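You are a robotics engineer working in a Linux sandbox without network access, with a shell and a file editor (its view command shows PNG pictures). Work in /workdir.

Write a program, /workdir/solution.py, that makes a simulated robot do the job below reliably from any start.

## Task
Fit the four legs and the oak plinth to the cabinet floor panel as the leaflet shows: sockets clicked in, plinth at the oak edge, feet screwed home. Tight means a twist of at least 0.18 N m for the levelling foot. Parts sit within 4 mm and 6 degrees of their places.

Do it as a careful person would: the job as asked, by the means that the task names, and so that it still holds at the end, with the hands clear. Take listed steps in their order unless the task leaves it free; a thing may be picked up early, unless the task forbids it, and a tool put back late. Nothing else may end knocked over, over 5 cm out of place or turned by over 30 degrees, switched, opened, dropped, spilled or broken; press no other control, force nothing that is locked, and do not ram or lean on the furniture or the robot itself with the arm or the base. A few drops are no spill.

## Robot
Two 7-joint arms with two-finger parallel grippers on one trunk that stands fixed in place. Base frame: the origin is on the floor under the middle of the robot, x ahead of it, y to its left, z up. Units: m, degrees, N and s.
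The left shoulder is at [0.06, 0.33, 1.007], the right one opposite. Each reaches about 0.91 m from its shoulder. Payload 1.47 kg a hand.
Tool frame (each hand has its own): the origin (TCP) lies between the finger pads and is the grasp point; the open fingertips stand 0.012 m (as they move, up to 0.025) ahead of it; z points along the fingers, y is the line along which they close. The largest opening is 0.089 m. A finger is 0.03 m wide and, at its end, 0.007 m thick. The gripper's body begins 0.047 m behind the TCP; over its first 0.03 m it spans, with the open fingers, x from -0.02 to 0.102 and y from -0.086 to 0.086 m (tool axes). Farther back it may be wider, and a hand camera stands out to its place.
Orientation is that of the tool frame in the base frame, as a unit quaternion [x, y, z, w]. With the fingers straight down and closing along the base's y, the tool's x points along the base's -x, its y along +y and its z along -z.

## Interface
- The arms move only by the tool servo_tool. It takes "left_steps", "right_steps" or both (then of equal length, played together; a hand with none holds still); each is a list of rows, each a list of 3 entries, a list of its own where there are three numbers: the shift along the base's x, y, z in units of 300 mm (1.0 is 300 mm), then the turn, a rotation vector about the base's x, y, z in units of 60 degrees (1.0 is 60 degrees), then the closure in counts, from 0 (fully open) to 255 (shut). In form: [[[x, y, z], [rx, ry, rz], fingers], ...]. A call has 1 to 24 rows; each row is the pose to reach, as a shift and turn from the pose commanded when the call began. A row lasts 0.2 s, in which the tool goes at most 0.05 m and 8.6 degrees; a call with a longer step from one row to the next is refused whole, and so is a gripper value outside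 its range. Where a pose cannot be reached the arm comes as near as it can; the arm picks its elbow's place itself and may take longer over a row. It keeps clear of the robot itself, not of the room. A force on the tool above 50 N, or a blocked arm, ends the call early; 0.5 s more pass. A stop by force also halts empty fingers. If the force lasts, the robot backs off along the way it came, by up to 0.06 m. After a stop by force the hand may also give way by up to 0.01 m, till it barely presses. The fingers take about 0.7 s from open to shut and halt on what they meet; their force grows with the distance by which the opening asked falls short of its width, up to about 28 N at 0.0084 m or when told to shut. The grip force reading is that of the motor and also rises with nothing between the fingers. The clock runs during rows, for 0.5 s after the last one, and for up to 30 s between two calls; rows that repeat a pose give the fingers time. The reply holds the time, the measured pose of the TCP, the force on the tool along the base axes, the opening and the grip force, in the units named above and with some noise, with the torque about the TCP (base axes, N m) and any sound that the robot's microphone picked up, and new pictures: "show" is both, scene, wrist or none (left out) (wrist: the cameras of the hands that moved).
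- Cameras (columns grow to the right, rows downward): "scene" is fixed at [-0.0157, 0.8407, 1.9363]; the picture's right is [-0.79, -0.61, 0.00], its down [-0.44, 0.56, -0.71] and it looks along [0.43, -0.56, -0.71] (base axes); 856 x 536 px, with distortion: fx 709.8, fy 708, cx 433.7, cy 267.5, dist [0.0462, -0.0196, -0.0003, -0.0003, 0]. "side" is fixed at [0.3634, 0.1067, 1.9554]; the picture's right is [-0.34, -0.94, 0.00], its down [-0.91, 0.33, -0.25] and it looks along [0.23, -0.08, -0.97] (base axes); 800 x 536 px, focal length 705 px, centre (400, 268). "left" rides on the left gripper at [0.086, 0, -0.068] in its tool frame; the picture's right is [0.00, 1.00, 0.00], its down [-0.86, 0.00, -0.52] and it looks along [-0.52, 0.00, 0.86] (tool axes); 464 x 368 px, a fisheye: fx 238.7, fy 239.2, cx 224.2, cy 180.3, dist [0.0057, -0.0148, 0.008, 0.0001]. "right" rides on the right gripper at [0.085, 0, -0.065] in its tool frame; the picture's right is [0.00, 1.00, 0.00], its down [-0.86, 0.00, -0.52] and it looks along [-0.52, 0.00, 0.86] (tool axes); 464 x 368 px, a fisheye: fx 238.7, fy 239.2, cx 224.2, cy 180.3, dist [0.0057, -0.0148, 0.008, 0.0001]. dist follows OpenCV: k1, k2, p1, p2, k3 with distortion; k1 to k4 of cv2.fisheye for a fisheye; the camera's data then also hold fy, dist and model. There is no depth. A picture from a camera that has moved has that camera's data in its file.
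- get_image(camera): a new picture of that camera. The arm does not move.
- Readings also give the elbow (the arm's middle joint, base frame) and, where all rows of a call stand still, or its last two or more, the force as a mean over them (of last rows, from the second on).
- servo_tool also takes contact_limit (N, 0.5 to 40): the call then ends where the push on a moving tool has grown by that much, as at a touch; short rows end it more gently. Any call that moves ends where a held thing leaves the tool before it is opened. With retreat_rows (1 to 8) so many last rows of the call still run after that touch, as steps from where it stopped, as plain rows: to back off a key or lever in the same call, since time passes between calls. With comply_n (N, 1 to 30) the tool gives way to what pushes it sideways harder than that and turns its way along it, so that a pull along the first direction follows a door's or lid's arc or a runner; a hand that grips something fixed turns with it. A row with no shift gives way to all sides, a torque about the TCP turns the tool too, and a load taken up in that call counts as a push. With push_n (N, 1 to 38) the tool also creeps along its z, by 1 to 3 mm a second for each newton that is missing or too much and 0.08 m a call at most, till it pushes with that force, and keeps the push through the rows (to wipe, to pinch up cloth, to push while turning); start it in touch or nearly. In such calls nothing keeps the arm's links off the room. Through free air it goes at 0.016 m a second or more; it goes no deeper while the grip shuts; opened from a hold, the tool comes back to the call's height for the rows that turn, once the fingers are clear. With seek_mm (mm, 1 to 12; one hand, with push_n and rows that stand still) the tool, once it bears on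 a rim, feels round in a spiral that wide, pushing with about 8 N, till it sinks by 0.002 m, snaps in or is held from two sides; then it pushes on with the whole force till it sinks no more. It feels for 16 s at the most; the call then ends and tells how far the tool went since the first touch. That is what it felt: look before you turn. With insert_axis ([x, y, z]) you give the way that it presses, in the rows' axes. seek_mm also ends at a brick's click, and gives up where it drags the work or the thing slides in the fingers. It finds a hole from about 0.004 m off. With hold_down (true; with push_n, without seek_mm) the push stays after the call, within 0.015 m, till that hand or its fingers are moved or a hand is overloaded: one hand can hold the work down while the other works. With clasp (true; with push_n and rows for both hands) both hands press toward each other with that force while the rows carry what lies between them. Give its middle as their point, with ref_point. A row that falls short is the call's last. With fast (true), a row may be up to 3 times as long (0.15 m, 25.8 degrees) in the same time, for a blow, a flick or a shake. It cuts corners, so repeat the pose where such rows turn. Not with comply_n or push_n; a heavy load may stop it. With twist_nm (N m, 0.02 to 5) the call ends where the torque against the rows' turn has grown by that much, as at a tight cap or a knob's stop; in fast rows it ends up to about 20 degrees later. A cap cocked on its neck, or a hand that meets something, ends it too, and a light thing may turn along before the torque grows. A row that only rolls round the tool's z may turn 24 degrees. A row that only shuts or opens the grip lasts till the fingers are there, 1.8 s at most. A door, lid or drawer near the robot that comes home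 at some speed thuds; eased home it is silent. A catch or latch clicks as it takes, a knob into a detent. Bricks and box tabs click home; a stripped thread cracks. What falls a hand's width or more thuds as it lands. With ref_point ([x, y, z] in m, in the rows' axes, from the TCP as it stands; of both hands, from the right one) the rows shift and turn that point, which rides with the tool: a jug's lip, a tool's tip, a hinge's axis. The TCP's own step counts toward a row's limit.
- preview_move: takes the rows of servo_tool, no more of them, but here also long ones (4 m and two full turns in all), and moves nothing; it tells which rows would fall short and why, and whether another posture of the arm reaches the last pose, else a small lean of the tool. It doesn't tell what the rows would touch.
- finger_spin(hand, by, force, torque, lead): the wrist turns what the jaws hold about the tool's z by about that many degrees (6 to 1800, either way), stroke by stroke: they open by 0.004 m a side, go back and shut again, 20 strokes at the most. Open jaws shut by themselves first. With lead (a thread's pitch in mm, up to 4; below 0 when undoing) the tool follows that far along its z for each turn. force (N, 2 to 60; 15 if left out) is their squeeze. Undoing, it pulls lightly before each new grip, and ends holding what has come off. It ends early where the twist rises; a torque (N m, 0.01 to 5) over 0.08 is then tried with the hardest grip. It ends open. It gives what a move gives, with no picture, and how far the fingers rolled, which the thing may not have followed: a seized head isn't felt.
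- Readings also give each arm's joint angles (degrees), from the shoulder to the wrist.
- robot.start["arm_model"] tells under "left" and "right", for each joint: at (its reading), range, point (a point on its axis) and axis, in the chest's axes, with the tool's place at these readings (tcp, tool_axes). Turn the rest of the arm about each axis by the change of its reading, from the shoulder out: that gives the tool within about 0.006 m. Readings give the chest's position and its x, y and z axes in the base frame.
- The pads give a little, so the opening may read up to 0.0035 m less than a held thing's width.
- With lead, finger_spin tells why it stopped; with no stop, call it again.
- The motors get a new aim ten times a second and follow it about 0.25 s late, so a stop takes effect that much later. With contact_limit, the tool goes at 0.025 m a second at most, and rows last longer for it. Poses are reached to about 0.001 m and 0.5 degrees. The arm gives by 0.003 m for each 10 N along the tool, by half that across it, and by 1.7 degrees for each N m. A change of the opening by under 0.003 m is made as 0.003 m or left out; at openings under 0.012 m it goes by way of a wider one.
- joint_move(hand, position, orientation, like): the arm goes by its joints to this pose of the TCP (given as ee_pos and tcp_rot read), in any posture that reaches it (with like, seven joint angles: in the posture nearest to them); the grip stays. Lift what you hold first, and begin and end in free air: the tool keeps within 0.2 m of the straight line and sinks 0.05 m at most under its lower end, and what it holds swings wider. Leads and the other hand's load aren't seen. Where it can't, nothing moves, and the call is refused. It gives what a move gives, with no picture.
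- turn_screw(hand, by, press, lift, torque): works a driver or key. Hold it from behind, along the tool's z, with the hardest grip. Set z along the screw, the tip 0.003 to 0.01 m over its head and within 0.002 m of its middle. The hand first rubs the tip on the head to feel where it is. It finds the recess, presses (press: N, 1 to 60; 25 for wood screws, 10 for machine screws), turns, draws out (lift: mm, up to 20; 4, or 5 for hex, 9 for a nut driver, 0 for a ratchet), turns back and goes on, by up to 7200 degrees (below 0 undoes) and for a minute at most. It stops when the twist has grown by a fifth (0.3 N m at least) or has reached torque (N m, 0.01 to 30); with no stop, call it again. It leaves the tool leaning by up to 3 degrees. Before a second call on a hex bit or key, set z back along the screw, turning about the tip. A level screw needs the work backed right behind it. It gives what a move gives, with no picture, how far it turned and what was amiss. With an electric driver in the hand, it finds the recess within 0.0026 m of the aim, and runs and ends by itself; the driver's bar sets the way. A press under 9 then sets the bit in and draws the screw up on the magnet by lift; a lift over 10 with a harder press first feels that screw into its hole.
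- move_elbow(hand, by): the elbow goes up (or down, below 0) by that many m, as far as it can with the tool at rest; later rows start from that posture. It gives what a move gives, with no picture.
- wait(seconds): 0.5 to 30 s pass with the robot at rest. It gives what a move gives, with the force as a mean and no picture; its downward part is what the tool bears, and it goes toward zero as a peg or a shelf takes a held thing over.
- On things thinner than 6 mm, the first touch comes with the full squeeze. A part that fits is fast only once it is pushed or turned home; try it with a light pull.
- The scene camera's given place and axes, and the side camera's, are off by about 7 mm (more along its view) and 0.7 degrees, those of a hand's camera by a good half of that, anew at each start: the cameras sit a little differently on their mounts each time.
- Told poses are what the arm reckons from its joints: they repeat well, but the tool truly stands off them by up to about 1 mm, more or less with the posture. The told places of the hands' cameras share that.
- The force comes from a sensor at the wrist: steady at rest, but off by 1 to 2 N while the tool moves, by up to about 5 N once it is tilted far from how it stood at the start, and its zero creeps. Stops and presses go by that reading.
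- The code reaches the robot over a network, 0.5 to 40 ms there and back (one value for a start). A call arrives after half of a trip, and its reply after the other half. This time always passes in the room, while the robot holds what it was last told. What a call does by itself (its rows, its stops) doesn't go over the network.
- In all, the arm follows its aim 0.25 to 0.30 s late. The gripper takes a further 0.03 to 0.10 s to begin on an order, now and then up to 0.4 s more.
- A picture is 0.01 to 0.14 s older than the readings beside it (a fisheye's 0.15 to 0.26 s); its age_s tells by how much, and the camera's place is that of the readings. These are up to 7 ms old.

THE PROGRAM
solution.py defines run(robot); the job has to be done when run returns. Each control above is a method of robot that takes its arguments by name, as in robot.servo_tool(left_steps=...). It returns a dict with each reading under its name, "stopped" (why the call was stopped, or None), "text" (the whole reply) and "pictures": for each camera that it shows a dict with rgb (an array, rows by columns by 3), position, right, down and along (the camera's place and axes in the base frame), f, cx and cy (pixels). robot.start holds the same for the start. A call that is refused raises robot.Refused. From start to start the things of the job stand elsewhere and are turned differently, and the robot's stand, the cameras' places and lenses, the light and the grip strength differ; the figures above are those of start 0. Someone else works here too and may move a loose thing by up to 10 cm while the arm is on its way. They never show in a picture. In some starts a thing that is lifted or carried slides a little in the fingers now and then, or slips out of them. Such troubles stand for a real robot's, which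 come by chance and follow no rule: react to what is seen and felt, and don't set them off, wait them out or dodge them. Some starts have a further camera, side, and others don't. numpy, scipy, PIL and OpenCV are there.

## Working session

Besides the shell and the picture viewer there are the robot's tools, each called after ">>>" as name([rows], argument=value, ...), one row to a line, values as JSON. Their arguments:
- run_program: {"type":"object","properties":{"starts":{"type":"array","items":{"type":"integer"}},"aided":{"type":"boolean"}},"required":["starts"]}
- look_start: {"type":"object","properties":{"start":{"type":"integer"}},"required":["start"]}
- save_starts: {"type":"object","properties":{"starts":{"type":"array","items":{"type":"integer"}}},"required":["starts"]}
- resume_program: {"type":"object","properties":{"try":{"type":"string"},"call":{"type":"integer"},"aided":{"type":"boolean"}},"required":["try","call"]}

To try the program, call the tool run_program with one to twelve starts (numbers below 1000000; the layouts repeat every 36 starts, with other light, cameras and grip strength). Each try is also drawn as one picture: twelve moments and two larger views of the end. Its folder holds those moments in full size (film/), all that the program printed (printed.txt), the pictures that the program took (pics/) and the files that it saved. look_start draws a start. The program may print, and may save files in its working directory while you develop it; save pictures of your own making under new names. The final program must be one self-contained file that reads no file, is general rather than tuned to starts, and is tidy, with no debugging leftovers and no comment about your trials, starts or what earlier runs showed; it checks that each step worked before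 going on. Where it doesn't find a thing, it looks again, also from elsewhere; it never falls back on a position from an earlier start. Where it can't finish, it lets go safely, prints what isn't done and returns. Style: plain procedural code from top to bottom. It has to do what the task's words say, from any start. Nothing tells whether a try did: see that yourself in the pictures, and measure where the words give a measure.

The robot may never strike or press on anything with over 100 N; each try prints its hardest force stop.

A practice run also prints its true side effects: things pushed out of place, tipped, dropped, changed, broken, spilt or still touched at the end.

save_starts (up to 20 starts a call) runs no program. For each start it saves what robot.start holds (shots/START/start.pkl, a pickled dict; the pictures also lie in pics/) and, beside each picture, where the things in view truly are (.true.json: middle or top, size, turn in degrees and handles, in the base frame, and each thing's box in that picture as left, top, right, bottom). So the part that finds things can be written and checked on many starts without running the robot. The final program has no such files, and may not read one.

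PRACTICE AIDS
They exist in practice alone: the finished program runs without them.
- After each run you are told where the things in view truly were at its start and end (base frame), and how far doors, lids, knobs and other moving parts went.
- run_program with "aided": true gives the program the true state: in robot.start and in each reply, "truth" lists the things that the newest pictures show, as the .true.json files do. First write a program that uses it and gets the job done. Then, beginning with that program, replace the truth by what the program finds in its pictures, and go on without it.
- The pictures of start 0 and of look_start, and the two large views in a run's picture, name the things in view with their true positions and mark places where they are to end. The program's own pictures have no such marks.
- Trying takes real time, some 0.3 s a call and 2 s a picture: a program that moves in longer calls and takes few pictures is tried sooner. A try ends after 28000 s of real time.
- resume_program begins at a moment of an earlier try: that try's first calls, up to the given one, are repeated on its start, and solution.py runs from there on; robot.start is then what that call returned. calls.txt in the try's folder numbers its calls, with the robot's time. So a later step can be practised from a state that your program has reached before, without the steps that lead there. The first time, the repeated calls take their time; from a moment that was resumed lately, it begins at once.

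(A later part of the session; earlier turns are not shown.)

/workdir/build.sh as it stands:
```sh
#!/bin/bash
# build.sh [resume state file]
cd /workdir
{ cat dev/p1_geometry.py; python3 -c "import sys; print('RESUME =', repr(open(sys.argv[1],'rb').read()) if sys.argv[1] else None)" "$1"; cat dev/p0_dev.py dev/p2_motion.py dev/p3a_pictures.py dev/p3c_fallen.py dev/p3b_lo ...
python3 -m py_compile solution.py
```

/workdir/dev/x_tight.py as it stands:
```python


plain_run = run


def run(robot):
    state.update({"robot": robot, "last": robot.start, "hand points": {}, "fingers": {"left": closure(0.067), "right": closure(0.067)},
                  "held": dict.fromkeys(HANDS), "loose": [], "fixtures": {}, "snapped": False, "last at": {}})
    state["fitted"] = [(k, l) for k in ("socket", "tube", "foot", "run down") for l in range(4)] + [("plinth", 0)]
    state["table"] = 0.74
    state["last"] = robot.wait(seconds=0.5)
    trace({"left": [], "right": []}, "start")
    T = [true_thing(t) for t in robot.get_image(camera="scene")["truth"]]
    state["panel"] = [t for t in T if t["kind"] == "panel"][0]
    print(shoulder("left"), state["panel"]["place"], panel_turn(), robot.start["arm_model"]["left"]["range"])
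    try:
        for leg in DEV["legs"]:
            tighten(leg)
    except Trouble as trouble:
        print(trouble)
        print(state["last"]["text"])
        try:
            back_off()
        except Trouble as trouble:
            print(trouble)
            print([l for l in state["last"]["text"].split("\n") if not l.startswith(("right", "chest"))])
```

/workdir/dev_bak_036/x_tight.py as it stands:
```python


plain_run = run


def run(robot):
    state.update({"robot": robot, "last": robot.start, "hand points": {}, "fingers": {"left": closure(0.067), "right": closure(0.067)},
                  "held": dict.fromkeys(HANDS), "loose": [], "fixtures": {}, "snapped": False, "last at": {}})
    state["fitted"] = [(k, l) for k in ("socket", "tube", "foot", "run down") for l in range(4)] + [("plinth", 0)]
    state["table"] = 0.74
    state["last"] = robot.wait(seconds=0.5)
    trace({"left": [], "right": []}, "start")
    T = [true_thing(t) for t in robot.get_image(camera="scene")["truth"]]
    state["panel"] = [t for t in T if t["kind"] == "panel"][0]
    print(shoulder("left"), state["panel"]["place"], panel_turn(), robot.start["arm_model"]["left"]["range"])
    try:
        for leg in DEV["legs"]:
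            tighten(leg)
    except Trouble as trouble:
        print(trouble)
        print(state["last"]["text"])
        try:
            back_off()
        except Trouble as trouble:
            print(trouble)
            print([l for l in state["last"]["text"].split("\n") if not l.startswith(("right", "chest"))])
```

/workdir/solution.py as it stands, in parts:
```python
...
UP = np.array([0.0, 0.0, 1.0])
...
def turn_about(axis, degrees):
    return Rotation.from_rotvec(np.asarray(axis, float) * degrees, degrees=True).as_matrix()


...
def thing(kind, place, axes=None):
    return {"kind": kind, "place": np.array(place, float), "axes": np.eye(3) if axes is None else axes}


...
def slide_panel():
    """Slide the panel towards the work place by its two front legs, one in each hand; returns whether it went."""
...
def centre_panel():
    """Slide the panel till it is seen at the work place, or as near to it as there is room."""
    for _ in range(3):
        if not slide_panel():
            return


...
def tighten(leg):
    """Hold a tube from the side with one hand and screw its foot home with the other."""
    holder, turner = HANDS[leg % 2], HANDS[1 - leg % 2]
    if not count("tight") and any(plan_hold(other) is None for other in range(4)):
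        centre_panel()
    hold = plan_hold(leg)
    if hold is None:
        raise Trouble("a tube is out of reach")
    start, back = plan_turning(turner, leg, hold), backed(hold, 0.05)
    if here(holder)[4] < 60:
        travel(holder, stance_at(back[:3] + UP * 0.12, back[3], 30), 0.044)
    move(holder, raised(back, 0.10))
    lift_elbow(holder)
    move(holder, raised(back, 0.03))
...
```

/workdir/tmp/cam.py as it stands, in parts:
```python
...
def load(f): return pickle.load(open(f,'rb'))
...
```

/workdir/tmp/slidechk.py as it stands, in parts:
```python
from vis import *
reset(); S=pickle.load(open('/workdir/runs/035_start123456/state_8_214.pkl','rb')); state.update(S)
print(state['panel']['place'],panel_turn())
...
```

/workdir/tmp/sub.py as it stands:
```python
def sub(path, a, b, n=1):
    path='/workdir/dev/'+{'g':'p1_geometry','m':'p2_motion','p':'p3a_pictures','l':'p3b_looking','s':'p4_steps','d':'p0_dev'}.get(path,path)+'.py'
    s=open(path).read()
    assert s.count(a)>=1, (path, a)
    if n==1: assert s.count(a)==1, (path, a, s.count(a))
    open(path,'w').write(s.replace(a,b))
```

```bash
cd /workdir/tmp && python3 - <<'EOF'
from sub import sub
sub('s','''for other in range(4)):
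        centre_panel()
''','''for other in range(4)):
        slide_panel()
''')
from vis import *
S=pickle.load(open('/workdir/runs/035_start123456/state_8_214.pkl','rb'))
S['panel']=thing('panel',[0.638,-0.023,0.7583],turn_about(UP,-4.4))
pickle.dump(S,open('/workdir/tmp/state_x.pkl','wb'))
EOF
cd /workdir && ./build.sh tmp/state_x.pkl && echo 'DEV["stop"]=9' >> solution.py
```

```text
(no output)
```

>>> resume_program(try="033_start123456", call=231, aided=true)

```text
start 123456: the program ran to its end; ended at 463 s after 37 calls; force stops 0; side effects: none; picture: runs/039_start123456/film.png
truly, at the start (base frame, m): cabinet floor panel middle [0.674, -0.08, 0.749], turned -99.0 degrees; leg tube middle [0.664, 0.127, 0.787], turned -107.0 degrees; leg tube middle [0.559, 0.173, 0.787], turned -125.0 degrees; leg tube middle [0.596, 0.243, 0.787], turned -103.0 degrees; leg tube middle [0.584, 0.311, 0.787], turned -97.0 degrees; oak plinth middle [0.715, -0.419, 0.788], turned 0.0 degrees; leg socket middle [0.682, 0.283, 0.766], turned -90.0 degrees; levelling foot middle [0.588, -0.341, 0.757], turned -92.0 degrees; leg socket middle [0.682, 0.197, 0.766], turned -90.0 degrees; levelling foot middle [0.661, -0.317, 0.757], turned -83.0 degrees; leg socket middle [0.768, 0.283, 0.766], turned -90.0 degrees; levelling foot middle [0.742, -0.342, 0.757], turned -89.0 degrees; leg socket middle [0.768, 0.197, 0.766], turned -90.0 degrees; levelling foot middle [0.895, -0.313, 0.757], turned -60.0 degrees
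truly, at the end (base frame, m): cabinet floor panel middle [0.632, -0.016, 0.749], turned -91.0 degrees; leg tube middle [0.694, -0.112, 0.811], turned -126.0 degrees; leg tube middle [0.57, -0.109, 0.811], turned -138.0 degrees; leg tube middle [0.698, 0.078, 0.811], turned -117.0 degrees; leg tube middle [0.573, 0.08, 0.811], turned -63.0 degrees; oak plinth middle [0.556, -0.014, 0.798], turned -91.0 degrees; leg socket middle [0.574, 0.08, 0.766], turned -110.0 degrees; levelling foot middle [0.588, -0.341, 0.757], turned -92.0 degrees; leg socket middle [0.698, 0.078, 0.766], turned -54.0 degrees; levelling foot middle [0.661, -0.317, 0.757], turned -83.0 degrees; leg socket middle [0.571, -0.11, 0.766], turned -124.0 degrees; levelling foot middle [0.742, -0.342, 0.757], turned -89.0 degrees; leg socket middle [0.695, -0.112, 0.766], turned -69.0 degrees; levelling foot middle [0.895, -0.313, 0.757], turned -60.0 degrees; leaflet middle [0.97, -0.012, 0.873], turned -80.0 degrees
```

```bash
cd /workdir && ./build.sh && sed 's/        for leg in DEV\["legs"\]:/        state["fingers"]["left"] = closure(0.044)\n        back_off()\n        for leg in DEV["legs"]:/' dev/x_tight.py >> solution.py && echo 'DEV["legs"]=[0]' >> solution.py && python3 -m py_compile solution.py
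```

```text
(no output)
```

>>> resume_program(try="033_start123456", call=386, aided=true)

```text
start 123456: the program ran to its end; ended at 800 s after 24 calls; force stops 0; side effects: none; picture: runs/040_start123456/film.png
truly, at the start (base frame, m): cabinet floor panel middle [0.674, -0.08, 0.749], turned -99.0 degrees; leg tube middle [0.664, 0.127, 0.787], turned -107.0 degrees; leg tube middle [0.559, 0.173, 0.787], turned -125.0 degrees; leg tube middle [0.596, 0.243, 0.787], turned -103.0 degrees; leg tube middle [0.584, 0.311, 0.787], turned -97.0 degrees; oak plinth middle [0.715, -0.419, 0.788], turned 0.0 degrees; leg socket middle [0.682, 0.283, 0.766], turned -90.0 degrees; levelling foot middle [0.588, -0.341, 0.757], turned -92.0 degrees; leg socket middle [0.682, 0.197, 0.766], turned -90.0 degrees; levelling foot middle [0.661, -0.317, 0.757], turned -83.0 degrees; leg socket middle [0.768, 0.283, 0.766], turned -90.0 degrees; levelling foot middle [0.742, -0.342, 0.757], turned -89.0 degrees; leg socket middle [0.768, 0.197, 0.766], turned -90.0 degrees; levelling foot middle [0.895, -0.313, 0.757], turned -60.0 degrees
truly, at the end (base frame, m): cabinet floor panel middle [0.639, -0.022, 0.749], turned -94.0 degrees; leg tube middle [0.696, -0.121, 0.811], turned 144.0 degrees; leg tube middle [0.571, -0.112, 0.811], turned 137.0 degrees; leg tube middle [0.711, 0.068, 0.811], turned 151.0 degrees; leg tube middle [0.586, 0.078, 0.811], turned -162.0 degrees; oak plinth middle [0.564, -0.016, 0.798], turned -94.0 degrees; leg socket middle [0.586, 0.078, 0.766], turned -113.0 degrees; levelling foot middle [0.696, -0.121, 0.86], turned -133.0 degrees; leg socket middle [0.71, 0.068, 0.766], turned -58.0 degrees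; levelling foot middle [0.571, -0.112, 0.86], turned -119.0 degrees; leg socket middle [0.572, -0.112, 0.766], turned -127.0 degrees; levelling foot middle [0.586, 0.078, 0.86], turned -146.0 degrees; leg socket middle [0.696, -0.121, 0.766], turned -73.0 degrees; levelling foot middle [0.711, 0.068, 0.86], turned -114.0 degrees; leaflet middle [0.97, -0.012, 0.873], turned -80.0 degrees
[0.0601 0.3302 1.007 ] [ 0.639 -0.022  0.758] -4.0 [[-175.0, 175.0], [-116.0, 118.0], [-175.0, 175.0], [-3.0, 181.0], [-175.0, 175.0], [-95.0, 178.0], [-175.0, 175.0]]
Foot 1 is tight at 0.51 N m.
```

```bash
cd /workdir && head -14 runs/040_start123456/log.txt | cut -c1-200
```

```text
  #1 t=752.3 L n=0 [0.6183 0.1271 0.8583 -124.1 87.8 -0.1] F [-2.2, -0.8, 1.3] Tz 0.16 w 0.0436 g 0.2 start  ['stops so far: 1'] q -9 92 37 22 38 117 -113
  #1 t=752.3 R n=0 [0.5798 -0.4301 1.0068 -11.0 -0.0 0.2] F [0.7, -0.1, -0.5] Tz 0.01 w 0.0671 g 0.2 start  ['stops so far: 1'] q -10 10 -1 98 0 72 -0
  #2 t=756.8 L n=19 [0.5933 0.1829 0.9807 -124.4 30.1 -0.1] F [-0.6, -1.0, 0.0] Tz -0.05 w 0.0436 g 0.0   ['stops so far: 1'] q -16 30 28 80 14 86 -117
  #3 t=762.0 L n=23 [0.5802 0.4305 1.0065 11.0 0.0 -0.0] F [0.4, -0.9, 0.1] Tz -0.01 w 0.0436 g 0.0   ['stops so far: 1'] q -20 10 10 98 -2 72 1
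  #4 t=767.4 L n=22 [0.6132 0.1319 0.9489 -116.1 30.0 0.1] F [-1.0, -0.9, 0.2] Tz 0.01 w 0.0436 g 0.1   ['stops so far: 1'] q -12 33 29 82 15 75 -107
  #5 t=769.7 L n=8 [0.6130 0.1335 0.9296 -115.9 87.8 0.0] F [-2.6, -1.1, 1.2] Tz 0.24 w 0.0436 g 0.0   ['stops so far: 1'] q -26 66 40 66 41 98 -119
  #6 t=770.7 L n=2 [0.6125 0.1312 0.8586 -116.1 88.3 0.1] F [-2.1, -1.0, 1.8] Tz 0.19 w 0.0436 g 0.0   ['stops so far: 1'] q -23 75 38 61 39 98 -123
  #7 t=772.5 L n=3 [0.6132 0.1337 0.8277 -116.2 87.8 -0.1] F [-2.4, -0.9, 1.2] Tz 0.22 w 0.0436 g 0.2 cont=5.0  ['stops so far: 1'] q -22 79 37 57 37 98 -124
  #8 t=775.0 L n=6 [0.5910 0.0876 0.8274 -115.8 87.8 -0.2] F [-1.8, -0.8, 1.6] Tz 0.23 w 0.0436 g 0.1 cont=5.0  ['stops so far: 1'] q -22 74 38 70 39 89 -127
  #9 t=776.0 L n=1 [0.5908 0.0877 0.8273 -115.7 87.9 -0.2] F [-2.5, -0.9, 1.0] Tz 0.24 w 0.0295 g 27.7   ['stops so far: 1'] q -22 74 38 70 39 89 -127
  #10 t=780.4 R n=15 [0.5862 0.0764 0.9215 79.8 15.1 -0.2] F [0.1, -0.1, -0.1] Tz 0.03 w 0.0671 g 0.1   ['stops so far: 1'] q 16 35 24 83 -4 53 -42
  #11 t=783.3 R n=5 [0.5858 0.0772 0.8801 80.4 15.0 -0.0] F [-0.2, -0.1, 0.1] Tz 0.01 w 0.0671 g 0.2 cont=5.0  ['stops so far: 1'] q 17 37 24 86 -5 48 -43
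  #12 t=784.3 R n=2 [0.5855 0.0772 0.8809 79.9 15.0 -0.1] F [-0.1, -0.3, 0.2] Tz 0.02 w 0.0671 g 0.1   ['stops so far: 1'] q 17 37 24 86 -5 48 -42
  #13 t=785.8 R n=1 [0.5857 0.0771 0.8811 79.9 15.0 -0.1] F [0.1, -0.4, 0.3] Tz 0.02 w 0.0524 g 28.0   ['stops so far: 1'] q 17 37 24 86 -5 48 -42
```

```bash
cd /workdir && python3 final.py && cp solution.py tmp/solution_v3.py && diff tmp/solution_v2.py solution.py; ls runs | sed 's/.*start//' | sort -n | uniq | tr '\n' ' '
```

```text
unused top-level: [] twice: set()
1603 lines; longest 124 over 130: 0 over 120: 18
27a28
> SLIDE_HEIGHT = {"socket": 0.035, "tube": 0.064, "foot": 0.116}  # where a leg is held to slide the panel
122a124,127
> def backed(stance, distance):
>     return shifted(stance, -distance * axes_of(stance)[:, 2])
> 
> 
1196c1201
<             grasp = stance_of(hand, stance[:3] - short * axes_of(stance)[:, 2], axes_of(stance))
---
>             grasp = stance_of(hand, backed(stance, short)[:3], axes_of(stance))
1253a1259,1268
> def plan_hold(leg):
>     """The stance in which a hand holds a tube from the side, clear of the plinth; None where it is out of reach."""
>     holder, point = HANDS[leg % 2], to_world(state["panel"], HOLES[leg] + UP * 0.0685)
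>     for swing in (120, 116, 112) if leg < 2 else (95, 90, 85, 80):
>         hold = backed(stance_at(point, panel_turn() - SIDE[holder] * swing, 88), 0.012)
>         if spare_reach(holder, backed(hold, 0.05)) > 0.010:
>             return hold
>     return None
> 
> 
1356,1357c1371,1373
<     kind, change = "tube" if count("tube") == 4 else "socket", plan_slide()
<     if np.linalg.norm(change * [1, 1, 0, 0.003]) < 0.012 or not {(kind, 0), (kind, 1)} <= set(state["fitted"]):
---
>     kind, change = "foot" if count("plinth") else "tube" if count("tube") else "socket", plan_slide()
>     handles = {("run down" if kind == "foot" else kind, leg) for leg in (0, 1)}
>     if np.linalg.norm(change * [1, 1, 0, 0.003]) < 0.012 or not handles <= set(state["fitted"]):
1362,1363c1378
<         height = 0.064 if kind == "tube" else GRIP_HEIGHT[kind] + SEAT[kind]
<         points, turn = to_world(panel, HOLES[:2] + UP * height), heading(panel["axes"][:, 0])
---
>         points, turn = to_world(panel, HOLES[:2] + UP * SLIDE_HEIGHT[kind]), heading(panel["axes"][:, 0])
1386a1402,1408
> def centre_panel():
>     """Slide the panel till it is seen at the work place, or as near to it as there is room."""
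>     for _ in range(3):
>         if not slide_panel():
>             return
> 
> 
1407c1429
<         slide_panel()
---
>         centre_panel()
1488,1492c1510,1515
<     point = to_world(state["panel"], HOLES[leg] + UP * 0.0685)
<     hold = stance_at(point, panel_turn() - SIDE[holder] * (120 if leg < 2 else 95), 88)
<     along = axes_of(hold)[:, 2]
<     hold = shifted(hold, -0.012 * along)
<     start, back = plan_turning(turner, leg, hold), shifted(hold, -0.05 * along)
---
>     if not count("tight") and any(plan_hold(other) is None for other in range(4)):
>         slide_panel()
>     hold = plan_hold(leg)
>     if hold is None:
>         raise Trouble("a tube is out of reach")
>     start, back = plan_turning(turner, leg, hold), backed(hold, 0.05)
1536c1559
<             back = shifted(stance, -0.05 * axes_of(stance)[:, 2])
---
>             back = within_reach(hand, backed(stance, 0.05))
0 1 2 3 4 5 6 7 8 11 14 17 39 45 54 60 65 70 80 100 102 103 104 105 106 107 108 109 110 111 112 114 115 117 118 120 121 122 123 124 125 126 127 128 129 130 131 132 133 134 135 136 137 138 139 140 141 142 143 144 145 146 147 148 149 150 151 152 153 154 155 156 157 158 159 160 161 162 163 164 165 166 167 168 169 170 171 172 173 174 175 5021 18734 40277 77310 123456 250003 399118 604951 812346 999001 
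```

>>> run_program(starts=[180,181,182,183,184,185,186,187,188,189,190,191])

```text
start 180: the program ran to its end; ended at 843 s after 453 calls; force stops 0; side effects: none; picture: runs/041_start180/film.png
truly, at the start (base frame, m): cabinet floor panel middle [0.721, -0.051, 0.749], turned -90.0 degrees; leg tube middle [0.552, 0.027, 0.787], turned -110.0 degrees; leg tube middle [0.584, 0.162, 0.787], turned -93.0 degrees; leg tube middle [0.601, 0.239, 0.787], turned -71.0 degrees; leg tube middle [0.726, 0.404, 0.787], turned -104.0 degrees; oak plinth middle [0.715, -0.419, 0.788], turned 0.0 degrees; leg socket middle [0.682, 0.283, 0.766], turned -90.0 degrees; levelling foot middle [0.589, -0.277, 0.757], turned -69.0 degrees; leg socket middle [0.682, 0.197, 0.766], turned -90.0 degrees; levelling foot middle [0.673, -0.27, 0.757], turned -103.0 degrees; leg socket middle [0.768, 0.283, 0.766], turned -90.0 degrees; levelling foot middle [0.766, -0.262, 0.757], turned -87.0 degrees; leg socket middle [0.768, 0.197, 0.766], turned -90.0 degrees; levelling foot middle [0.874, -0.288, 0.757], turned -106.0 degrees
truly, at the end (base frame, m): cabinet floor panel middle [0.632, -0.016, 0.749], turned -90.0 degrees; leg tube middle [0.571, -0.111, 0.811], turned 150.0 degrees; leg tube middle [0.696, -0.111, 0.811], turned 144.0 degrees; leg tube middle [0.572, 0.079, 0.811], turned -134.0 degrees; leg tube middle [0.696, 0.079, 0.811], turned 123.0 degrees; oak plinth middle [0.557, -0.016, 0.798], turned -91.0 degrees; leg socket middle [0.572, 0.079, 0.766], turned -113.0 degrees; levelling foot middle [0.696, -0.111, 0.86], turned -150.0 degrees; leg socket middle [0.695, -0.111, 0.766], turned -137.0 degrees; levelling foot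 middle [0.571, -0.111, 0.86], turned -159.0 degrees; leg socket middle [0.571, -0.111, 0.766], turned -126.0 degrees; levelling foot middle [0.572, 0.079, 0.86], turned -143.0 degrees; leg socket middle [0.696, 0.079, 0.766], turned -101.0 degrees; levelling foot middle [0.696, 0.079, 0.86], turned -180.0 degrees
Foot 1 is tight at 0.49 N m.
Foot 3 is tight at 0.60 N m.
Foot 2 is tight at 0.41 N m.
Foot 4 is tight at 0.55 N m.
All four legs and the plinth are fitted.

start 181: the program ran to its end; ended at 949 s after 491 calls; force stops 0; side effects: none; picture: runs/041_start181/film.png
truly, at the start (base frame, m): cabinet floor panel middle [0.663, -0.058, 0.749], turned -88.0 degrees; leg tube middle [0.583, 0.151, 0.787], turned -110.0 degrees; leg tube middle [0.545, 0.224, 0.787], turned -98.0 degrees; leg tube middle [0.587, 0.288, 0.787], turned -75.0 degrees; leg tube middle [0.669, 0.374, 0.787], turned -106.0 degrees; oak plinth middle [0.715, -0.419, 0.788], turned 0.0 degrees; leg socket middle [0.682, 0.283, 0.766], turned -90.0 degrees; levelling foot middle [0.593, -0.287, 0.757], turned -89.0 degrees; leg socket middle [0.682, 0.197, 0.766], turned -90.0 degrees; levelling foot middle [0.672, -0.263, 0.757], turned -116.0 degrees; leg socket middle [0.768, 0.283, 0.766], turned -90.0 degrees; levelling foot middle [0.756, -0.289, 0.757], turned -93.0 degrees; leg socket middle [0.768, 0.197, 0.766], turned -90.0 degrees; levelling foot middle [0.834, -0.293, 0.757], turned -104.0 degrees
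truly, at the end (base frame, m): cabinet floor panel middle [0.635, -0.02, 0.749], turned -92.0 degrees; leg tube middle [0.696, -0.116, 0.811], turned 145.0 degrees; leg tube middle [0.701, 0.074, 0.811], turned 159.0 degrees; leg tube middle [0.577, 0.077, 0.811], turned 165.0 degrees; leg tube middle [0.572, -0.113, 0.811], turned 130.0 degrees; oak plinth middle [0.56, -0.018, 0.798], turned -92.0 degrees; leg socket middle [0.577, 0.077, 0.766], turned -95.0 degrees; levelling foot middle [0.696, -0.116, 0.86], turned -162.0 degrees; leg socket middle [0.696, -0.116, 0.766], turned -180.0 degrees; levelling foot middle [0.572, -0.113, 0.86], turned 173.0 degrees; leg socket middle [0.701, 0.074, 0.766], turned -117.0 degrees; levelling foot middle [0.577, 0.077, 0.86], turned -141.0 degrees; leg socket middle [0.572, -0.113, 0.766], turned -125.0 degrees; levelling foot middle [0.701, 0.074, 0.86], turned -155.0 degrees
the tube slipped out of the right hand; looking again
Foot 1 is tight at 0.33 N m.
Foot 3 is tight at 0.34 N m.
Foot 2 is tight at 0.52 N m.
Foot 4 is tight at 0.59 N m.
All four legs and the plinth are fitted.

start 182: the program ran to its end; ended at 838 s after 441 calls; force stops 0; side effects: none; picture: runs/041_start182/film.png
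truly, at the start (base frame, m): cabinet floor panel middle [0.675, -0.076, 0.749], turned -100.0 degrees; leg tube middle [0.556, 0.133, 0.787], turned -83.0 degrees; leg tube middle [0.602, 0.214, 0.787], turned -78.0 degrees; leg tube middle [0.59, 0.288, 0.787], turned -117.0 degrees; leg tube middle [0.633, 0.351, 0.787], turned -72.0 degrees; oak plinth middle [0.715, -0.419, 0.788], turned 0.0 degrees; leg socket middle [0.682, 0.283, 0.766], turned -90.0 degrees; levelling foot middle [0.584, -0.303, 0.757], turned -83.0 degrees; leg socket middle [0.682, 0.197, 0.766], turned -90.0 degrees; levelling foot middle [0.682, -0.295, 0.757], turned -89.0 degrees; leg socket middle [0.768, 0.283, 0.766], turned -90.0 degrees; levelling foot middle [0.758, -0.322, 0.757], turned -83.0 degrees; leg socket middle [0.768, 0.197, 0.766], turned -90.0 degrees; levelling foot middle [0.836, -0.331, 0.757], turned -92.0 degrees
truly, at the end (base frame, m): cabinet floor panel middle [0.63, -0.017, 0.749], turned -91.0 degrees; leg tube middle [0.692, -0.112, 0.811], turned 172.0 degrees; leg tube middle [0.696, 0.078, 0.811], turned -171.0 degrees; leg tube middle [0.568, -0.111, 0.811], turned 154.0 degrees; leg tube middle [0.571, 0.079, 0.811], turned -177.0 degrees; oak plinth middle [0.555, -0.016, 0.798], turned -91.0 degrees; leg socket middle [0.571, 0.079, 0.766], turned -107.0 degrees; levelling foot middle [0.692, -0.112, 0.86], turned -144.0 degrees; leg socket middle [0.569, -0.111, 0.766], turned -111.0 degrees; levelling foot middle [0.568, -0.111, 0.86], turned -149.0 degrees; leg socket middle [0.695, 0.077, 0.766], turned -102.0 degrees; levelling foot middle [0.571, 0.079, 0.86], turned -130.0 degrees; leg socket middle [0.693, -0.113, 0.766], turned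 -67.0 degrees; levelling foot middle [0.696, 0.078, 0.86], turned -138.0 degrees
Foot 1 is tight at 0.34 N m.
Foot 3 is tight at 0.36 N m.
Foot 2 is tight at 0.49 N m.
Foot 4 is tight at 0.34 N m.
All four legs and the plinth are fitted.

start 183: the program ran to its end; ended at 939 s after 484 calls; force stops 0; side effects: none; picture: runs/041_start183/film.png
truly, at the start (base frame, m): cabinet floor panel middle [0.681, -0.072, 0.749], turned -85.0 degrees; leg tube middle [0.655, 0.129, 0.787], turned -122.0 degrees; leg tube middle [0.598, 0.136, 0.787], turned -111.0 degrees; leg tube middle [0.56, 0.19, 0.787], turned -94.0 degrees; leg tube middle [0.636, 0.403, 0.787], turned -65.0 degrees; oak plinth middle [0.715, -0.419, 0.788], turned 0.0 degrees; leg socket middle [0.682, 0.283, 0.766], turned -90.0 degrees; levelling foot middle [0.575, -0.317, 0.757], turned -90.0 degrees; leg socket middle [0.682, 0.197, 0.766], turned -90.0 degrees; levelling foot middle [0.658, -0.326, 0.757], turned -58.0 degrees; leg socket middle [0.768, 0.283, 0.766], turned -90.0 degrees; levelling foot middle [0.755, -0.322, 0.757], turned -67.0 degrees; leg socket middle [0.768, 0.197, 0.766], turned -90.0 degrees; levelling foot middle [0.876, -0.327, 0.757], turned -102.0 degrees
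truly, at the end (base frame, m): cabinet floor panel middle [0.631, -0.017, 0.749], turned -91.0 degrees; leg tube middle [0.692, -0.113, 0.811], turned 131.0 degrees; leg tube middle [0.572, 0.079, 0.811], turned 157.0 degrees; leg tube middle [0.569, -0.111, 0.811], turned 147.0 degrees; leg tube middle [0.696, 0.077, 0.811], turned -156.0 degrees; oak plinth middle [0.555, -0.016, 0.798], turned -91.0 degrees; leg socket middle [0.572, 0.079, 0.766], turned -123.0 degrees; levelling foot middle [0.569, -0.111, 0.86], turned -152.0 degrees; leg socket middle [0.693, -0.113, 0.766], turned -59.0 degrees; levelling foot middle [0.572, 0.079, 0.86], turned -99.0 degrees; leg socket middle [0.569, -0.111, 0.766], turned -135.0 degrees; levelling foot middle [0.692, -0.113, 0.86], turned -126.0 degrees; leg socket middle [0.696, 0.077, 0.766], turned -110.0 degrees; levelling foot middle [0.696, 0.077, 0.86], turned -143.0 degrees
the tube is not seen where it was; looking again
Foot 1 is tight at 0.34 N m.
Foot 3 is tight at 0.34 N m.
Foot 2 is tight at 0.61 N m.
Foot 4 is tight at 0.35 N m.
All four legs and the plinth are fitted.

start 184: the program ran to its end; ended at 922 s after 471 calls; force stops 0; side effects: none; picture: runs/041_start184/film.png
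truly, at the start (base frame, m): cabinet floor panel middle [0.688, -0.077, 0.749], turned -101.0 degrees; leg tube middle [0.581, 0.141, 0.787], turned -109.0 degrees; leg tube middle [0.593, 0.228, 0.787], turned -112.0 degrees; leg tube middle [0.584, 0.293, 0.787], turned -70.0 degrees; leg tube middle [0.686, 0.378, 0.787], turned -82.0 degrees; oak plinth middle [0.715, -0.419, 0.788], turned 0.0 degrees; leg socket middle [0.682, 0.283, 0.766], turned -90.0 degrees; levelling foot middle [0.573, -0.336, 0.757], turned -108.0 degrees; leg socket middle [0.682, 0.197, 0.766], turned -90.0 degrees; levelling foot middle [0.658, -0.312, 0.757], turned -84.0 degrees; leg socket middle [0.768, 0.283, 0.766], turned -90.0 degrees; levelling foot middle [0.747, -0.31, 0.757], turned -82.0 degrees; leg socket middle [0.768, 0.197, 0.766], turned -90.0 degrees; levelling foot middle [0.845, -0.333, 0.757], turned -65.0 degrees
truly, at the end (base frame, m): cabinet floor panel middle [0.631, -0.017, 0.749], turned -91.0 degrees; leg tube middle [0.694, -0.112, 0.811], turned 144.0 degrees; leg tube middle [0.697, 0.077, 0.811], turned 152.0 degrees; leg tube middle [0.57, -0.112, 0.811], turned -147.0 degrees; leg tube middle [0.573, 0.079, 0.811], turned 167.0 degrees; oak plinth middle [0.557, -0.016, 0.798], turned -91.0 degrees; leg socket middle [0.572, 0.079, 0.766], turned -105.0 degrees; levelling foot middle [0.694, -0.112, 0.86], turned -166.0 degrees; leg socket middle [0.694, -0.112, 0.766], turned 173.0 degrees; levelling foot middle [0.57, -0.112, 0.86], turned -146.0 degrees; leg socket middle [0.696, 0.078, 0.766], turned -101.0 degrees; levelling foot middle [0.573, 0.079, 0.86], turned -136.0 degrees; leg socket middle [0.57, -0.111, 0.766], turned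 -111.0 degrees; levelling foot middle [0.697, 0.077, 0.86], turned -116.0 degrees
Foot 1 is tight at 0.44 N m.
Foot 3 is tight at 0.34 N m.
Foot 2 is tight at 0.36 N m.
Foot 4 is tight at 0.34 N m.
All four legs and the plinth are fitted.

start 185: the program ran to its end; ended at 847 s after 440 calls; force stops 0; side effects: none; picture: runs/041_start185/film.png
truly, at the start (base frame, m): cabinet floor panel middle [0.679, -0.089, 0.749], turned -92.0 degrees; leg tube middle [0.607, 0.143, 0.787], turned -80.0 degrees; leg tube middle [0.581, 0.225, 0.787], turned -124.0 degrees; leg tube middle [0.551, 0.293, 0.787], turned -117.0 degrees; leg tube middle [0.592, 0.373, 0.787], turned -84.0 degrees; oak plinth middle [0.715, -0.419, 0.788], turned 0.0 degrees; leg socket middle [0.682, 0.283, 0.766], turned -90.0 degrees; levelling foot middle [0.582, -0.294, 0.757], turned -81.0 degrees; leg socket middle [0.682, 0.197, 0.766], turned -90.0 degrees; levelling foot middle [0.677, -0.32, 0.757], turned -89.0 degrees; leg socket middle [0.768, 0.283, 0.766], turned -90.0 degrees; levelling foot middle [0.751, -0.331, 0.757], turned -91.0 degrees; leg socket middle [0.768, 0.197, 0.766], turned -90.0 degrees; levelling foot middle [0.887, -0.31, 0.757], turned -115.0 degrees
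truly, at the end (base frame, m): cabinet floor panel middle [0.63, -0.018, 0.749], turned -91.0 degrees; leg tube middle [0.693, -0.114, 0.811], turned 178.0 degrees; leg tube middle [0.696, 0.076, 0.811], turned 133.0 degrees; leg tube middle [0.569, -0.111, 0.811], turned 122.0 degrees; leg tube middle [0.572, 0.078, 0.811], turned 157.0 degrees; oak plinth middle [0.556, -0.017, 0.798], turned -91.0 degrees; leg socket middle [0.572, 0.078, 0.766], turned -117.0 degrees; levelling foot middle [0.693, -0.114, 0.86], turned -130.0 degrees; leg socket middle [0.569, -0.112, 0.766], turned -120.0 degrees; levelling foot middle [0.569, -0.111, 0.86], turned -151.0 degrees; leg socket middle [0.693, -0.114, 0.766], turned -71.0 degrees; levelling foot middle [0.572, 0.078, 0.86], turned -140.0 degrees; leg socket middle [0.696, 0.076, 0.766], turned -104.0 degrees; levelling foot middle [0.696, 0.076, 0.86], turned 176.0 degrees
Foot 1 is tight at 0.56 N m.
Foot 3 is tight at 0.53 N m.
Foot 2 is tight at 0.47 N m.
Foot 4 is tight at 0.34 N m.
All four legs and the plinth are fitted.

start 186: the program ran to its end; ended at 843 s after 444 calls; force stops 0; side effects: none; picture: runs/041_start186/film.png
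truly, at the start (base frame, m): cabinet floor panel middle [0.706, -0.088, 0.749], turned -80.0 degrees; leg tube middle [0.572, 0.164, 0.787], turned -114.0 degrees; leg tube middle [0.602, 0.227, 0.787], turned -73.0 degrees; leg tube middle [0.587, 0.287, 0.787], turned -115.0 degrees; leg tube middle [0.716, 0.393, 0.787], turned -90.0 degrees; oak plinth middle [0.715, -0.419, 0.788], turned 0.0 degrees; leg socket middle [0.682, 0.283, 0.766], turned -90.0 degrees; levelling foot middle [0.56, -0.301, 0.757], turned -89.0 degrees; leg socket middle [0.682, 0.197, 0.766], turned -90.0 degrees; levelling foot middle [0.646, -0.318, 0.757], turned -55.0 degrees; leg socket middle [0.768, 0.283, 0.766], turned -90.0 degrees; levelling foot middle [0.728, -0.307, 0.757], turned -87.0 degrees; leg socket middle [0.768, 0.197, 0.766], turned -90.0 degrees; levelling foot middle [0.823, -0.329, 0.757], turned -89.0 degrees
truly, at the end (base frame, m): cabinet floor panel middle [0.631, -0.016, 0.749], turned -90.0 degrees; leg tube middle [0.57, -0.11, 0.811], turned 114.0 degrees; leg tube middle [0.695, -0.111, 0.811], turned 155.0 degrees; leg tube middle [0.696, 0.079, 0.811], turned 166.0 degrees; leg tube middle [0.572, 0.08, 0.811], turned 123.0 degrees; oak plinth middle [0.556, -0.015, 0.798], turned -91.0 degrees; leg socket middle [0.572, 0.079, 0.766], turned -129.0 degrees; levelling foot middle [0.57, -0.11, 0.86], turned -153.0 degrees; leg socket middle [0.695, -0.111, 0.766], turned 142.0 degrees; levelling foot middle [0.572, 0.08, 0.86], turned -119.0 degrees; leg socket middle [0.696, 0.079, 0.766], turned -122.0 degrees; levelling foot middle [0.695, -0.111, 0.86], turned -157.0 degrees; leg socket middle [0.571, -0.111, 0.766], turned -131.0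 degrees; levelling foot middle [0.696, 0.079, 0.86], turned -146.0 degrees
Foot 1 is tight at 0.49 N m.
Foot 3 is tight at 0.45 N m.
Foot 2 is tight at 0.34 N m.
Foot 4 is tight at 0.34 N m.
All four legs and the plinth are fitted.

start 187: the program ran to its end; ended at 2817 s after 1296 calls; force stops 0; side effects: pl foot0 on the floor; picture: runs/041_start187/film.png
truly, at the start (base frame, m): cabinet floor panel middle [0.721, -0.073, 0.749], turned -74.0 degrees; leg tube middle [0.582, 0.143, 0.787], turned -112.0 degrees; leg tube middle [0.555, 0.212, 0.787], turned -117.0 degrees; leg tube middle [0.6, 0.299, 0.787], turned -82.0 degrees; leg tube middle [0.707, 0.382, 0.787], turned -117.0 degrees; oak plinth middle [0.715, -0.419, 0.788], turned 0.0 degrees; leg socket middle [0.682, 0.283, 0.766], turned -90.0 degrees; levelling foot middle [0.583, -0.31, 0.757], turned -116.0 degrees; leg socket middle [0.682, 0.197, 0.766], turned -90.0 degrees; levelling foot middle [0.67, -0.295, 0.757], turned -93.0 degrees; leg socket middle [0.768, 0.283, 0.766], turned -90.0 degrees; levelling foot middle [0.755, -0.328, 0.757], turned -111.0 degrees; leg socket middle [0.768, 0.197, 0.766], turned -90.0 degrees; levelling foot middle [0.837, -0.326, 0.757], turned -86.0 degrees
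truly, at the end (base frame, m): cabinet floor panel middle [0.632, -0.017, 0.749], turned -91.0 degrees; leg tube middle [0.57, -0.112, 0.811], turned -158.0 degrees; leg tube middle [0.697, 0.077, 0.811], turned -143.0 degrees; leg tube middle [0.695, -0.113, 0.811], turned 125.0 degrees; leg tube middle [0.572, 0.078, 0.811], turned -168.0 degrees; oak plinth middle [0.557, -0.018, 0.798], turned -91.0 degrees; leg socket middle [0.573, 0.078, 0.766], turned -134.0 degrees; levelling foot middle [0.067, -1.287, 0.017], turned 39.0 degrees; leg socket middle [0.695, -0.113, 0.766], turned -149.0 degrees; levelling foot middle [0.57, -0.112, 0.869], turned -74.0 degrees; leg socket middle [0.697, 0.077, 0.766], turned -127.0 degrees; levelling foot middle [0.572, 0.078, 0.869], turned -67.0 degrees; leg socket middle [0.571, -0.112, 0.766], turned -105.0 degrees; levelling foot middle [0.697, 0.077, 0.869], turned -53.0 degrees
the tube slipped out of the left hand; looking again
the foot slipped out of the right hand; looking again
no loose foot is to be seen; looking again
no loose foot is to be seen; looking again
no loose foot is to be seen; looking again
no loose foot is to be seen; looking again
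no loose foot is to be seen; looking again
no loose foot is to be seen; looking again
no loose foot is to be seen; looking again
no loose foot is to be seen; looking again
Not done: 1 x foot still to be fitted.
Not done: 4 x foot still to be screwed home.

start 188: the program ran to its end; ended at 1054 s after 606 calls; force stops 0; side effects: none; picture: runs/041_start188/film.png
truly, at the start (base frame, m): cabinet floor panel middle [0.72, -0.092, 0.749], turned -86.0 degrees; leg tube middle [0.686, 0.106, 0.787], turned -56.0 degrees; leg tube middle [0.595, 0.221, 0.787], turned -112.0 degrees; leg tube middle [0.559, 0.275, 0.787], turned -98.0 degrees; leg tube middle [0.663, 0.406, 0.787], turned -63.0 degrees; oak plinth middle [0.715, -0.419, 0.788], turned 0.0 degrees; leg socket middle [0.682, 0.283, 0.766], turned -90.0 degrees; levelling foot middle [0.582, -0.305, 0.757], turned -95.0 degrees; leg socket middle [0.682, 0.197, 0.766], turned -90.0 degrees; levelling foot middle [0.674, -0.314, 0.757], turned -75.0 degrees; leg socket middle [0.768, 0.283, 0.766], turned -90.0 degrees; levelling foot middle [0.752, -0.3, 0.757], turned -90.0 degrees; leg socket middle [0.768, 0.197, 0.766], turned -90.0 degrees; levelling foot middle [0.849, -0.304, 0.757], turned -57.0 degrees
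truly, at the end (base frame, m): cabinet floor panel middle [0.622, -0.022, 0.749], turned -86.0 degrees; leg tube middle [0.569, -0.121, 0.811], turned -168.0 degrees; leg tube middle [0.557, 0.068, 0.811], turned 25.0 degrees; leg tube middle [0.693, -0.113, 0.811], turned 137.0 degrees; leg tube middle [0.681, 0.076, 0.811], turned -149.0 degrees; oak plinth middle [0.549, -0.028, 0.798], turned -86.0 degrees; leg socket middle [0.556, 0.069, 0.766], turned -119.0 degrees; levelling foot middle [0.557, 0.068, 0.86], turned 99.0 degrees; leg socket middle [0.692, -0.113, 0.766], turned -140.0 degrees; levelling foot middle [0.693, -0.113, 0.86], turned -135.0 degrees; leg socket middle [0.68, 0.076, 0.766], turned -112.0 degrees; levelling foot middle [0.569, -0.121, 0.86], turned -148.0 degrees; leg socket middle [0.568, -0.121, 0.766], turned -121.0 degrees; levelling foot middle [0.681, 0.076, 0.86], turned -105.0 degrees
the foot does not get tight; looking again
Foot 1 is tight at 0.59 N m.
Foot 3 is tight at 0.57 N m.
Foot 2 is tight at 0.35 N m.
Foot 4 is tight at 0.36 N m.
All four legs and the plinth are fitted.

start 189: the program ran to its end; ended at 826 s after 445 calls; force stops 0; side effects: none; picture: runs/041_start189/film.png
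truly, at the start (base frame, m): cabinet floor panel middle [0.698, -0.082, 0.749], turned -78.0 degrees; leg tube middle [0.57, 0.129, 0.787], turned -87.0 degrees; leg tube middle [0.588, 0.178, 0.787], turned -86.0 degrees; leg tube middle [0.578, 0.284, 0.787], turned -76.0 degrees; leg tube middle [0.645, 0.373, 0.787], turned -80.0 degrees; oak plinth middle [0.715, -0.419, 0.788], turned 0.0 degrees; leg socket middle [0.682, 0.283, 0.766], turned -90.0 degrees; levelling foot middle [0.582, -0.312, 0.757], turned -82.0 degrees; leg socket middle [0.682, 0.197, 0.766], turned -90.0 degrees; levelling foot middle [0.659, -0.33, 0.757], turned -90.0 degrees; leg socket middle [0.768, 0.283, 0.766], turned -90.0 degrees; levelling foot middle [0.755, -0.337, 0.757], turned -82.0 degrees; leg socket middle [0.768, 0.197, 0.766], turned -90.0 degrees; levelling foot middle [0.833, -0.322, 0.757], turned -84.0 degrees
truly, at the end (base frame, m): cabinet floor panel middle [0.632, -0.018, 0.749], turned -90.0 degrees; leg tube middle [0.572, -0.113, 0.811], turned 143.0 degrees; leg tube middle [0.696, -0.113, 0.811], turned 139.0 degrees; leg tube middle [0.696, 0.077, 0.811], turned 154.0 degrees; leg tube middle [0.572, 0.077, 0.811], turned 142.0 degrees; oak plinth middle [0.557, -0.019, 0.798], turned -90.0 degrees; leg socket middle [0.572, 0.077, 0.766], turned -131.0 degrees; levelling foot middle [0.696, -0.113, 0.86], turned -158.0 degrees; leg socket middle [0.696, -0.113, 0.766], turned -109.0 degrees; levelling foot middle [0.572, -0.113, 0.86], turned -149.0 degrees; leg socket middle [0.572, -0.113, 0.766], turned -140.0 degrees; levelling foot middle [0.572, 0.077, 0.86], turned -132.0 degrees; leg socket middle [0.696, 0.077, 0.766], turned -116.0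 degrees; levelling foot middle [0.696, 0.077, 0.86], turned -148.0 degrees
Foot 1 is tight at 0.38 N m.
Foot 3 is tight at 0.62 N m.
Foot 2 is tight at 0.34 N m.
Foot 4 is tight at 0.34 N m.
All four legs and the plinth are fitted.

start 190: the program ran to its end; ended at 858 s after 455 calls; force stops 0; side effects: none; picture: runs/041_start190/film.png
truly, at the start (base frame, m): cabinet floor panel middle [0.713, -0.063, 0.749], turned -82.0 degrees; leg tube middle [0.618, 0.139, 0.787], turned -109.0 degrees; leg tube middle [0.615, 0.235, 0.787], turned -86.0 degrees; leg tube middle [0.556, 0.251, 0.787], turned -95.0 degrees; leg tube middle [0.624, 0.396, 0.787], turned -106.0 degrees; oak plinth middle [0.715, -0.419, 0.788], turned 0.0 degrees; leg socket middle [0.682, 0.283, 0.766], turned -90.0 degrees; levelling foot middle [0.569, -0.297, 0.757], turned -84.0 degrees; leg socket middle [0.682, 0.197, 0.766], turned -90.0 degrees; levelling foot middle [0.646, -0.278, 0.757], turned -99.0 degrees; leg socket middle [0.768, 0.283, 0.766], turned -90.0 degrees; levelling foot middle [0.742, -0.33, 0.757], turned -115.0 degrees; leg socket middle [0.768, 0.197, 0.766], turned -90.0 degrees; levelling foot middle [0.853, -0.289, 0.757], turned -91.0 degrees
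truly, at the end (base frame, m): cabinet floor panel middle [0.631, -0.016, 0.749], turned -90.0 degrees; leg tube middle [0.571, -0.111, 0.811], turned 134.0 degrees; leg tube middle [0.571, 0.078, 0.811], turned 165.0 degrees; leg tube middle [0.695, -0.112, 0.811], turned 127.0 degrees; leg tube middle [0.695, 0.079, 0.811], turned 134.0 degrees; oak plinth middle [0.558, -0.016, 0.798], turned -90.0 degrees; leg socket middle [0.571, 0.079, 0.766], turned -124.0 degrees; levelling foot middle [0.695, -0.112, 0.86], turned -163.0 degrees; leg socket middle [0.695, -0.112, 0.766], turned -155.0 degrees; levelling foot middle [0.571, -0.111, 0.86], turned -161.0 degrees; leg socket middle [0.571, -0.111, 0.766], turned -135.0 degrees; levelling foot middle [0.571, 0.078, 0.86], turned -151.0 degrees; leg socket middle [0.695, 0.078, 0.766], turned -111.0 degrees; levelling foot middle [0.695, 0.079, 0.86], turned -137.0 degrees
Foot 1 is tight at 0.33 N m.
Foot 3 is tight at 0.45 N m.
Foot 2 is tight at 0.35 N m.
Foot 4 is tight at 0.54 N m.
All four legs and the plinth are fitted.

start 191: the program ran to its end; ended at 870 s after 474 calls; force stops 0; side effects: none; picture: runs/041_start191/film.png
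truly, at the start (base frame, m): cabinet floor panel middle [0.72, -0.062, 0.749], turned -109.0 degrees; leg tube middle [0.569, 0.16, 0.787], turned -109.0 degrees; leg tube middle [0.576, 0.218, 0.787], turned -90.0 degrees; leg tube middle [0.593, 0.299, 0.787], turned -110.0 degrees; leg tube middle [0.667, 0.366, 0.787], turned -92.0 degrees; oak plinth middle [0.715, -0.419, 0.788], turned 0.0 degrees; leg socket middle [0.682, 0.283, 0.766], turned -90.0 degrees; levelling foot middle [0.581, -0.328, 0.757], turned -98.0 degrees; leg socket middle [0.682, 0.197, 0.766], turned -90.0 degrees; levelling foot middle [0.671, -0.311, 0.757], turned -96.0 degrees; leg socket middle [0.768, 0.283, 0.766], turned -90.0 degrees; levelling foot middle [0.754, -0.311, 0.757], turned -96.0 degrees; leg socket middle [0.768, 0.197, 0.766], turned -90.0 degrees; levelling foot middle [0.882, -0.3, 0.757], turned -126.0 degrees
truly, at the end (base frame, m): cabinet floor panel middle [0.632, -0.016, 0.749], turned -91.0 degrees; leg tube middle [0.697, 0.077, 0.811], turned -172.0 degrees; leg tube middle [0.694, -0.113, 0.811], turned 130.0 degrees; leg tube middle [0.574, 0.079, 0.811], turned 134.0 degrees; leg tube middle [0.569, -0.11, 0.811], turned 150.0 degrees; oak plinth middle [0.556, -0.015, 0.798], turned -91.0 degrees; leg socket middle [0.574, 0.08, 0.766], turned -70.0 degrees; levelling foot middle [0.569, -0.11, 0.86], turned -164.0 degrees; leg socket middle [0.694, -0.113, 0.766], turned -116.0 degrees; levelling foot middle [0.694, -0.113, 0.86], turned -175.0 degrees; leg socket middle [0.57, -0.11, 0.766], turned -109.0 degrees; levelling foot middle [0.574, 0.079, 0.86], turned -145.0 degrees; leg socket middle [0.698, 0.077, 0.766], turned -62.0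 degrees; levelling foot middle [0.697, 0.077, 0.86], turned 179.0 degrees
the foot is not seen where it was; looking again
Foot 1 is tight at 0.34 N m.
Foot 3 is tight at 0.37 N m.
Foot 2 is tight at 0.63 N m.
Foot 4 is tight at 0.39 N m.
All four legs and the plinth are fitted.
```

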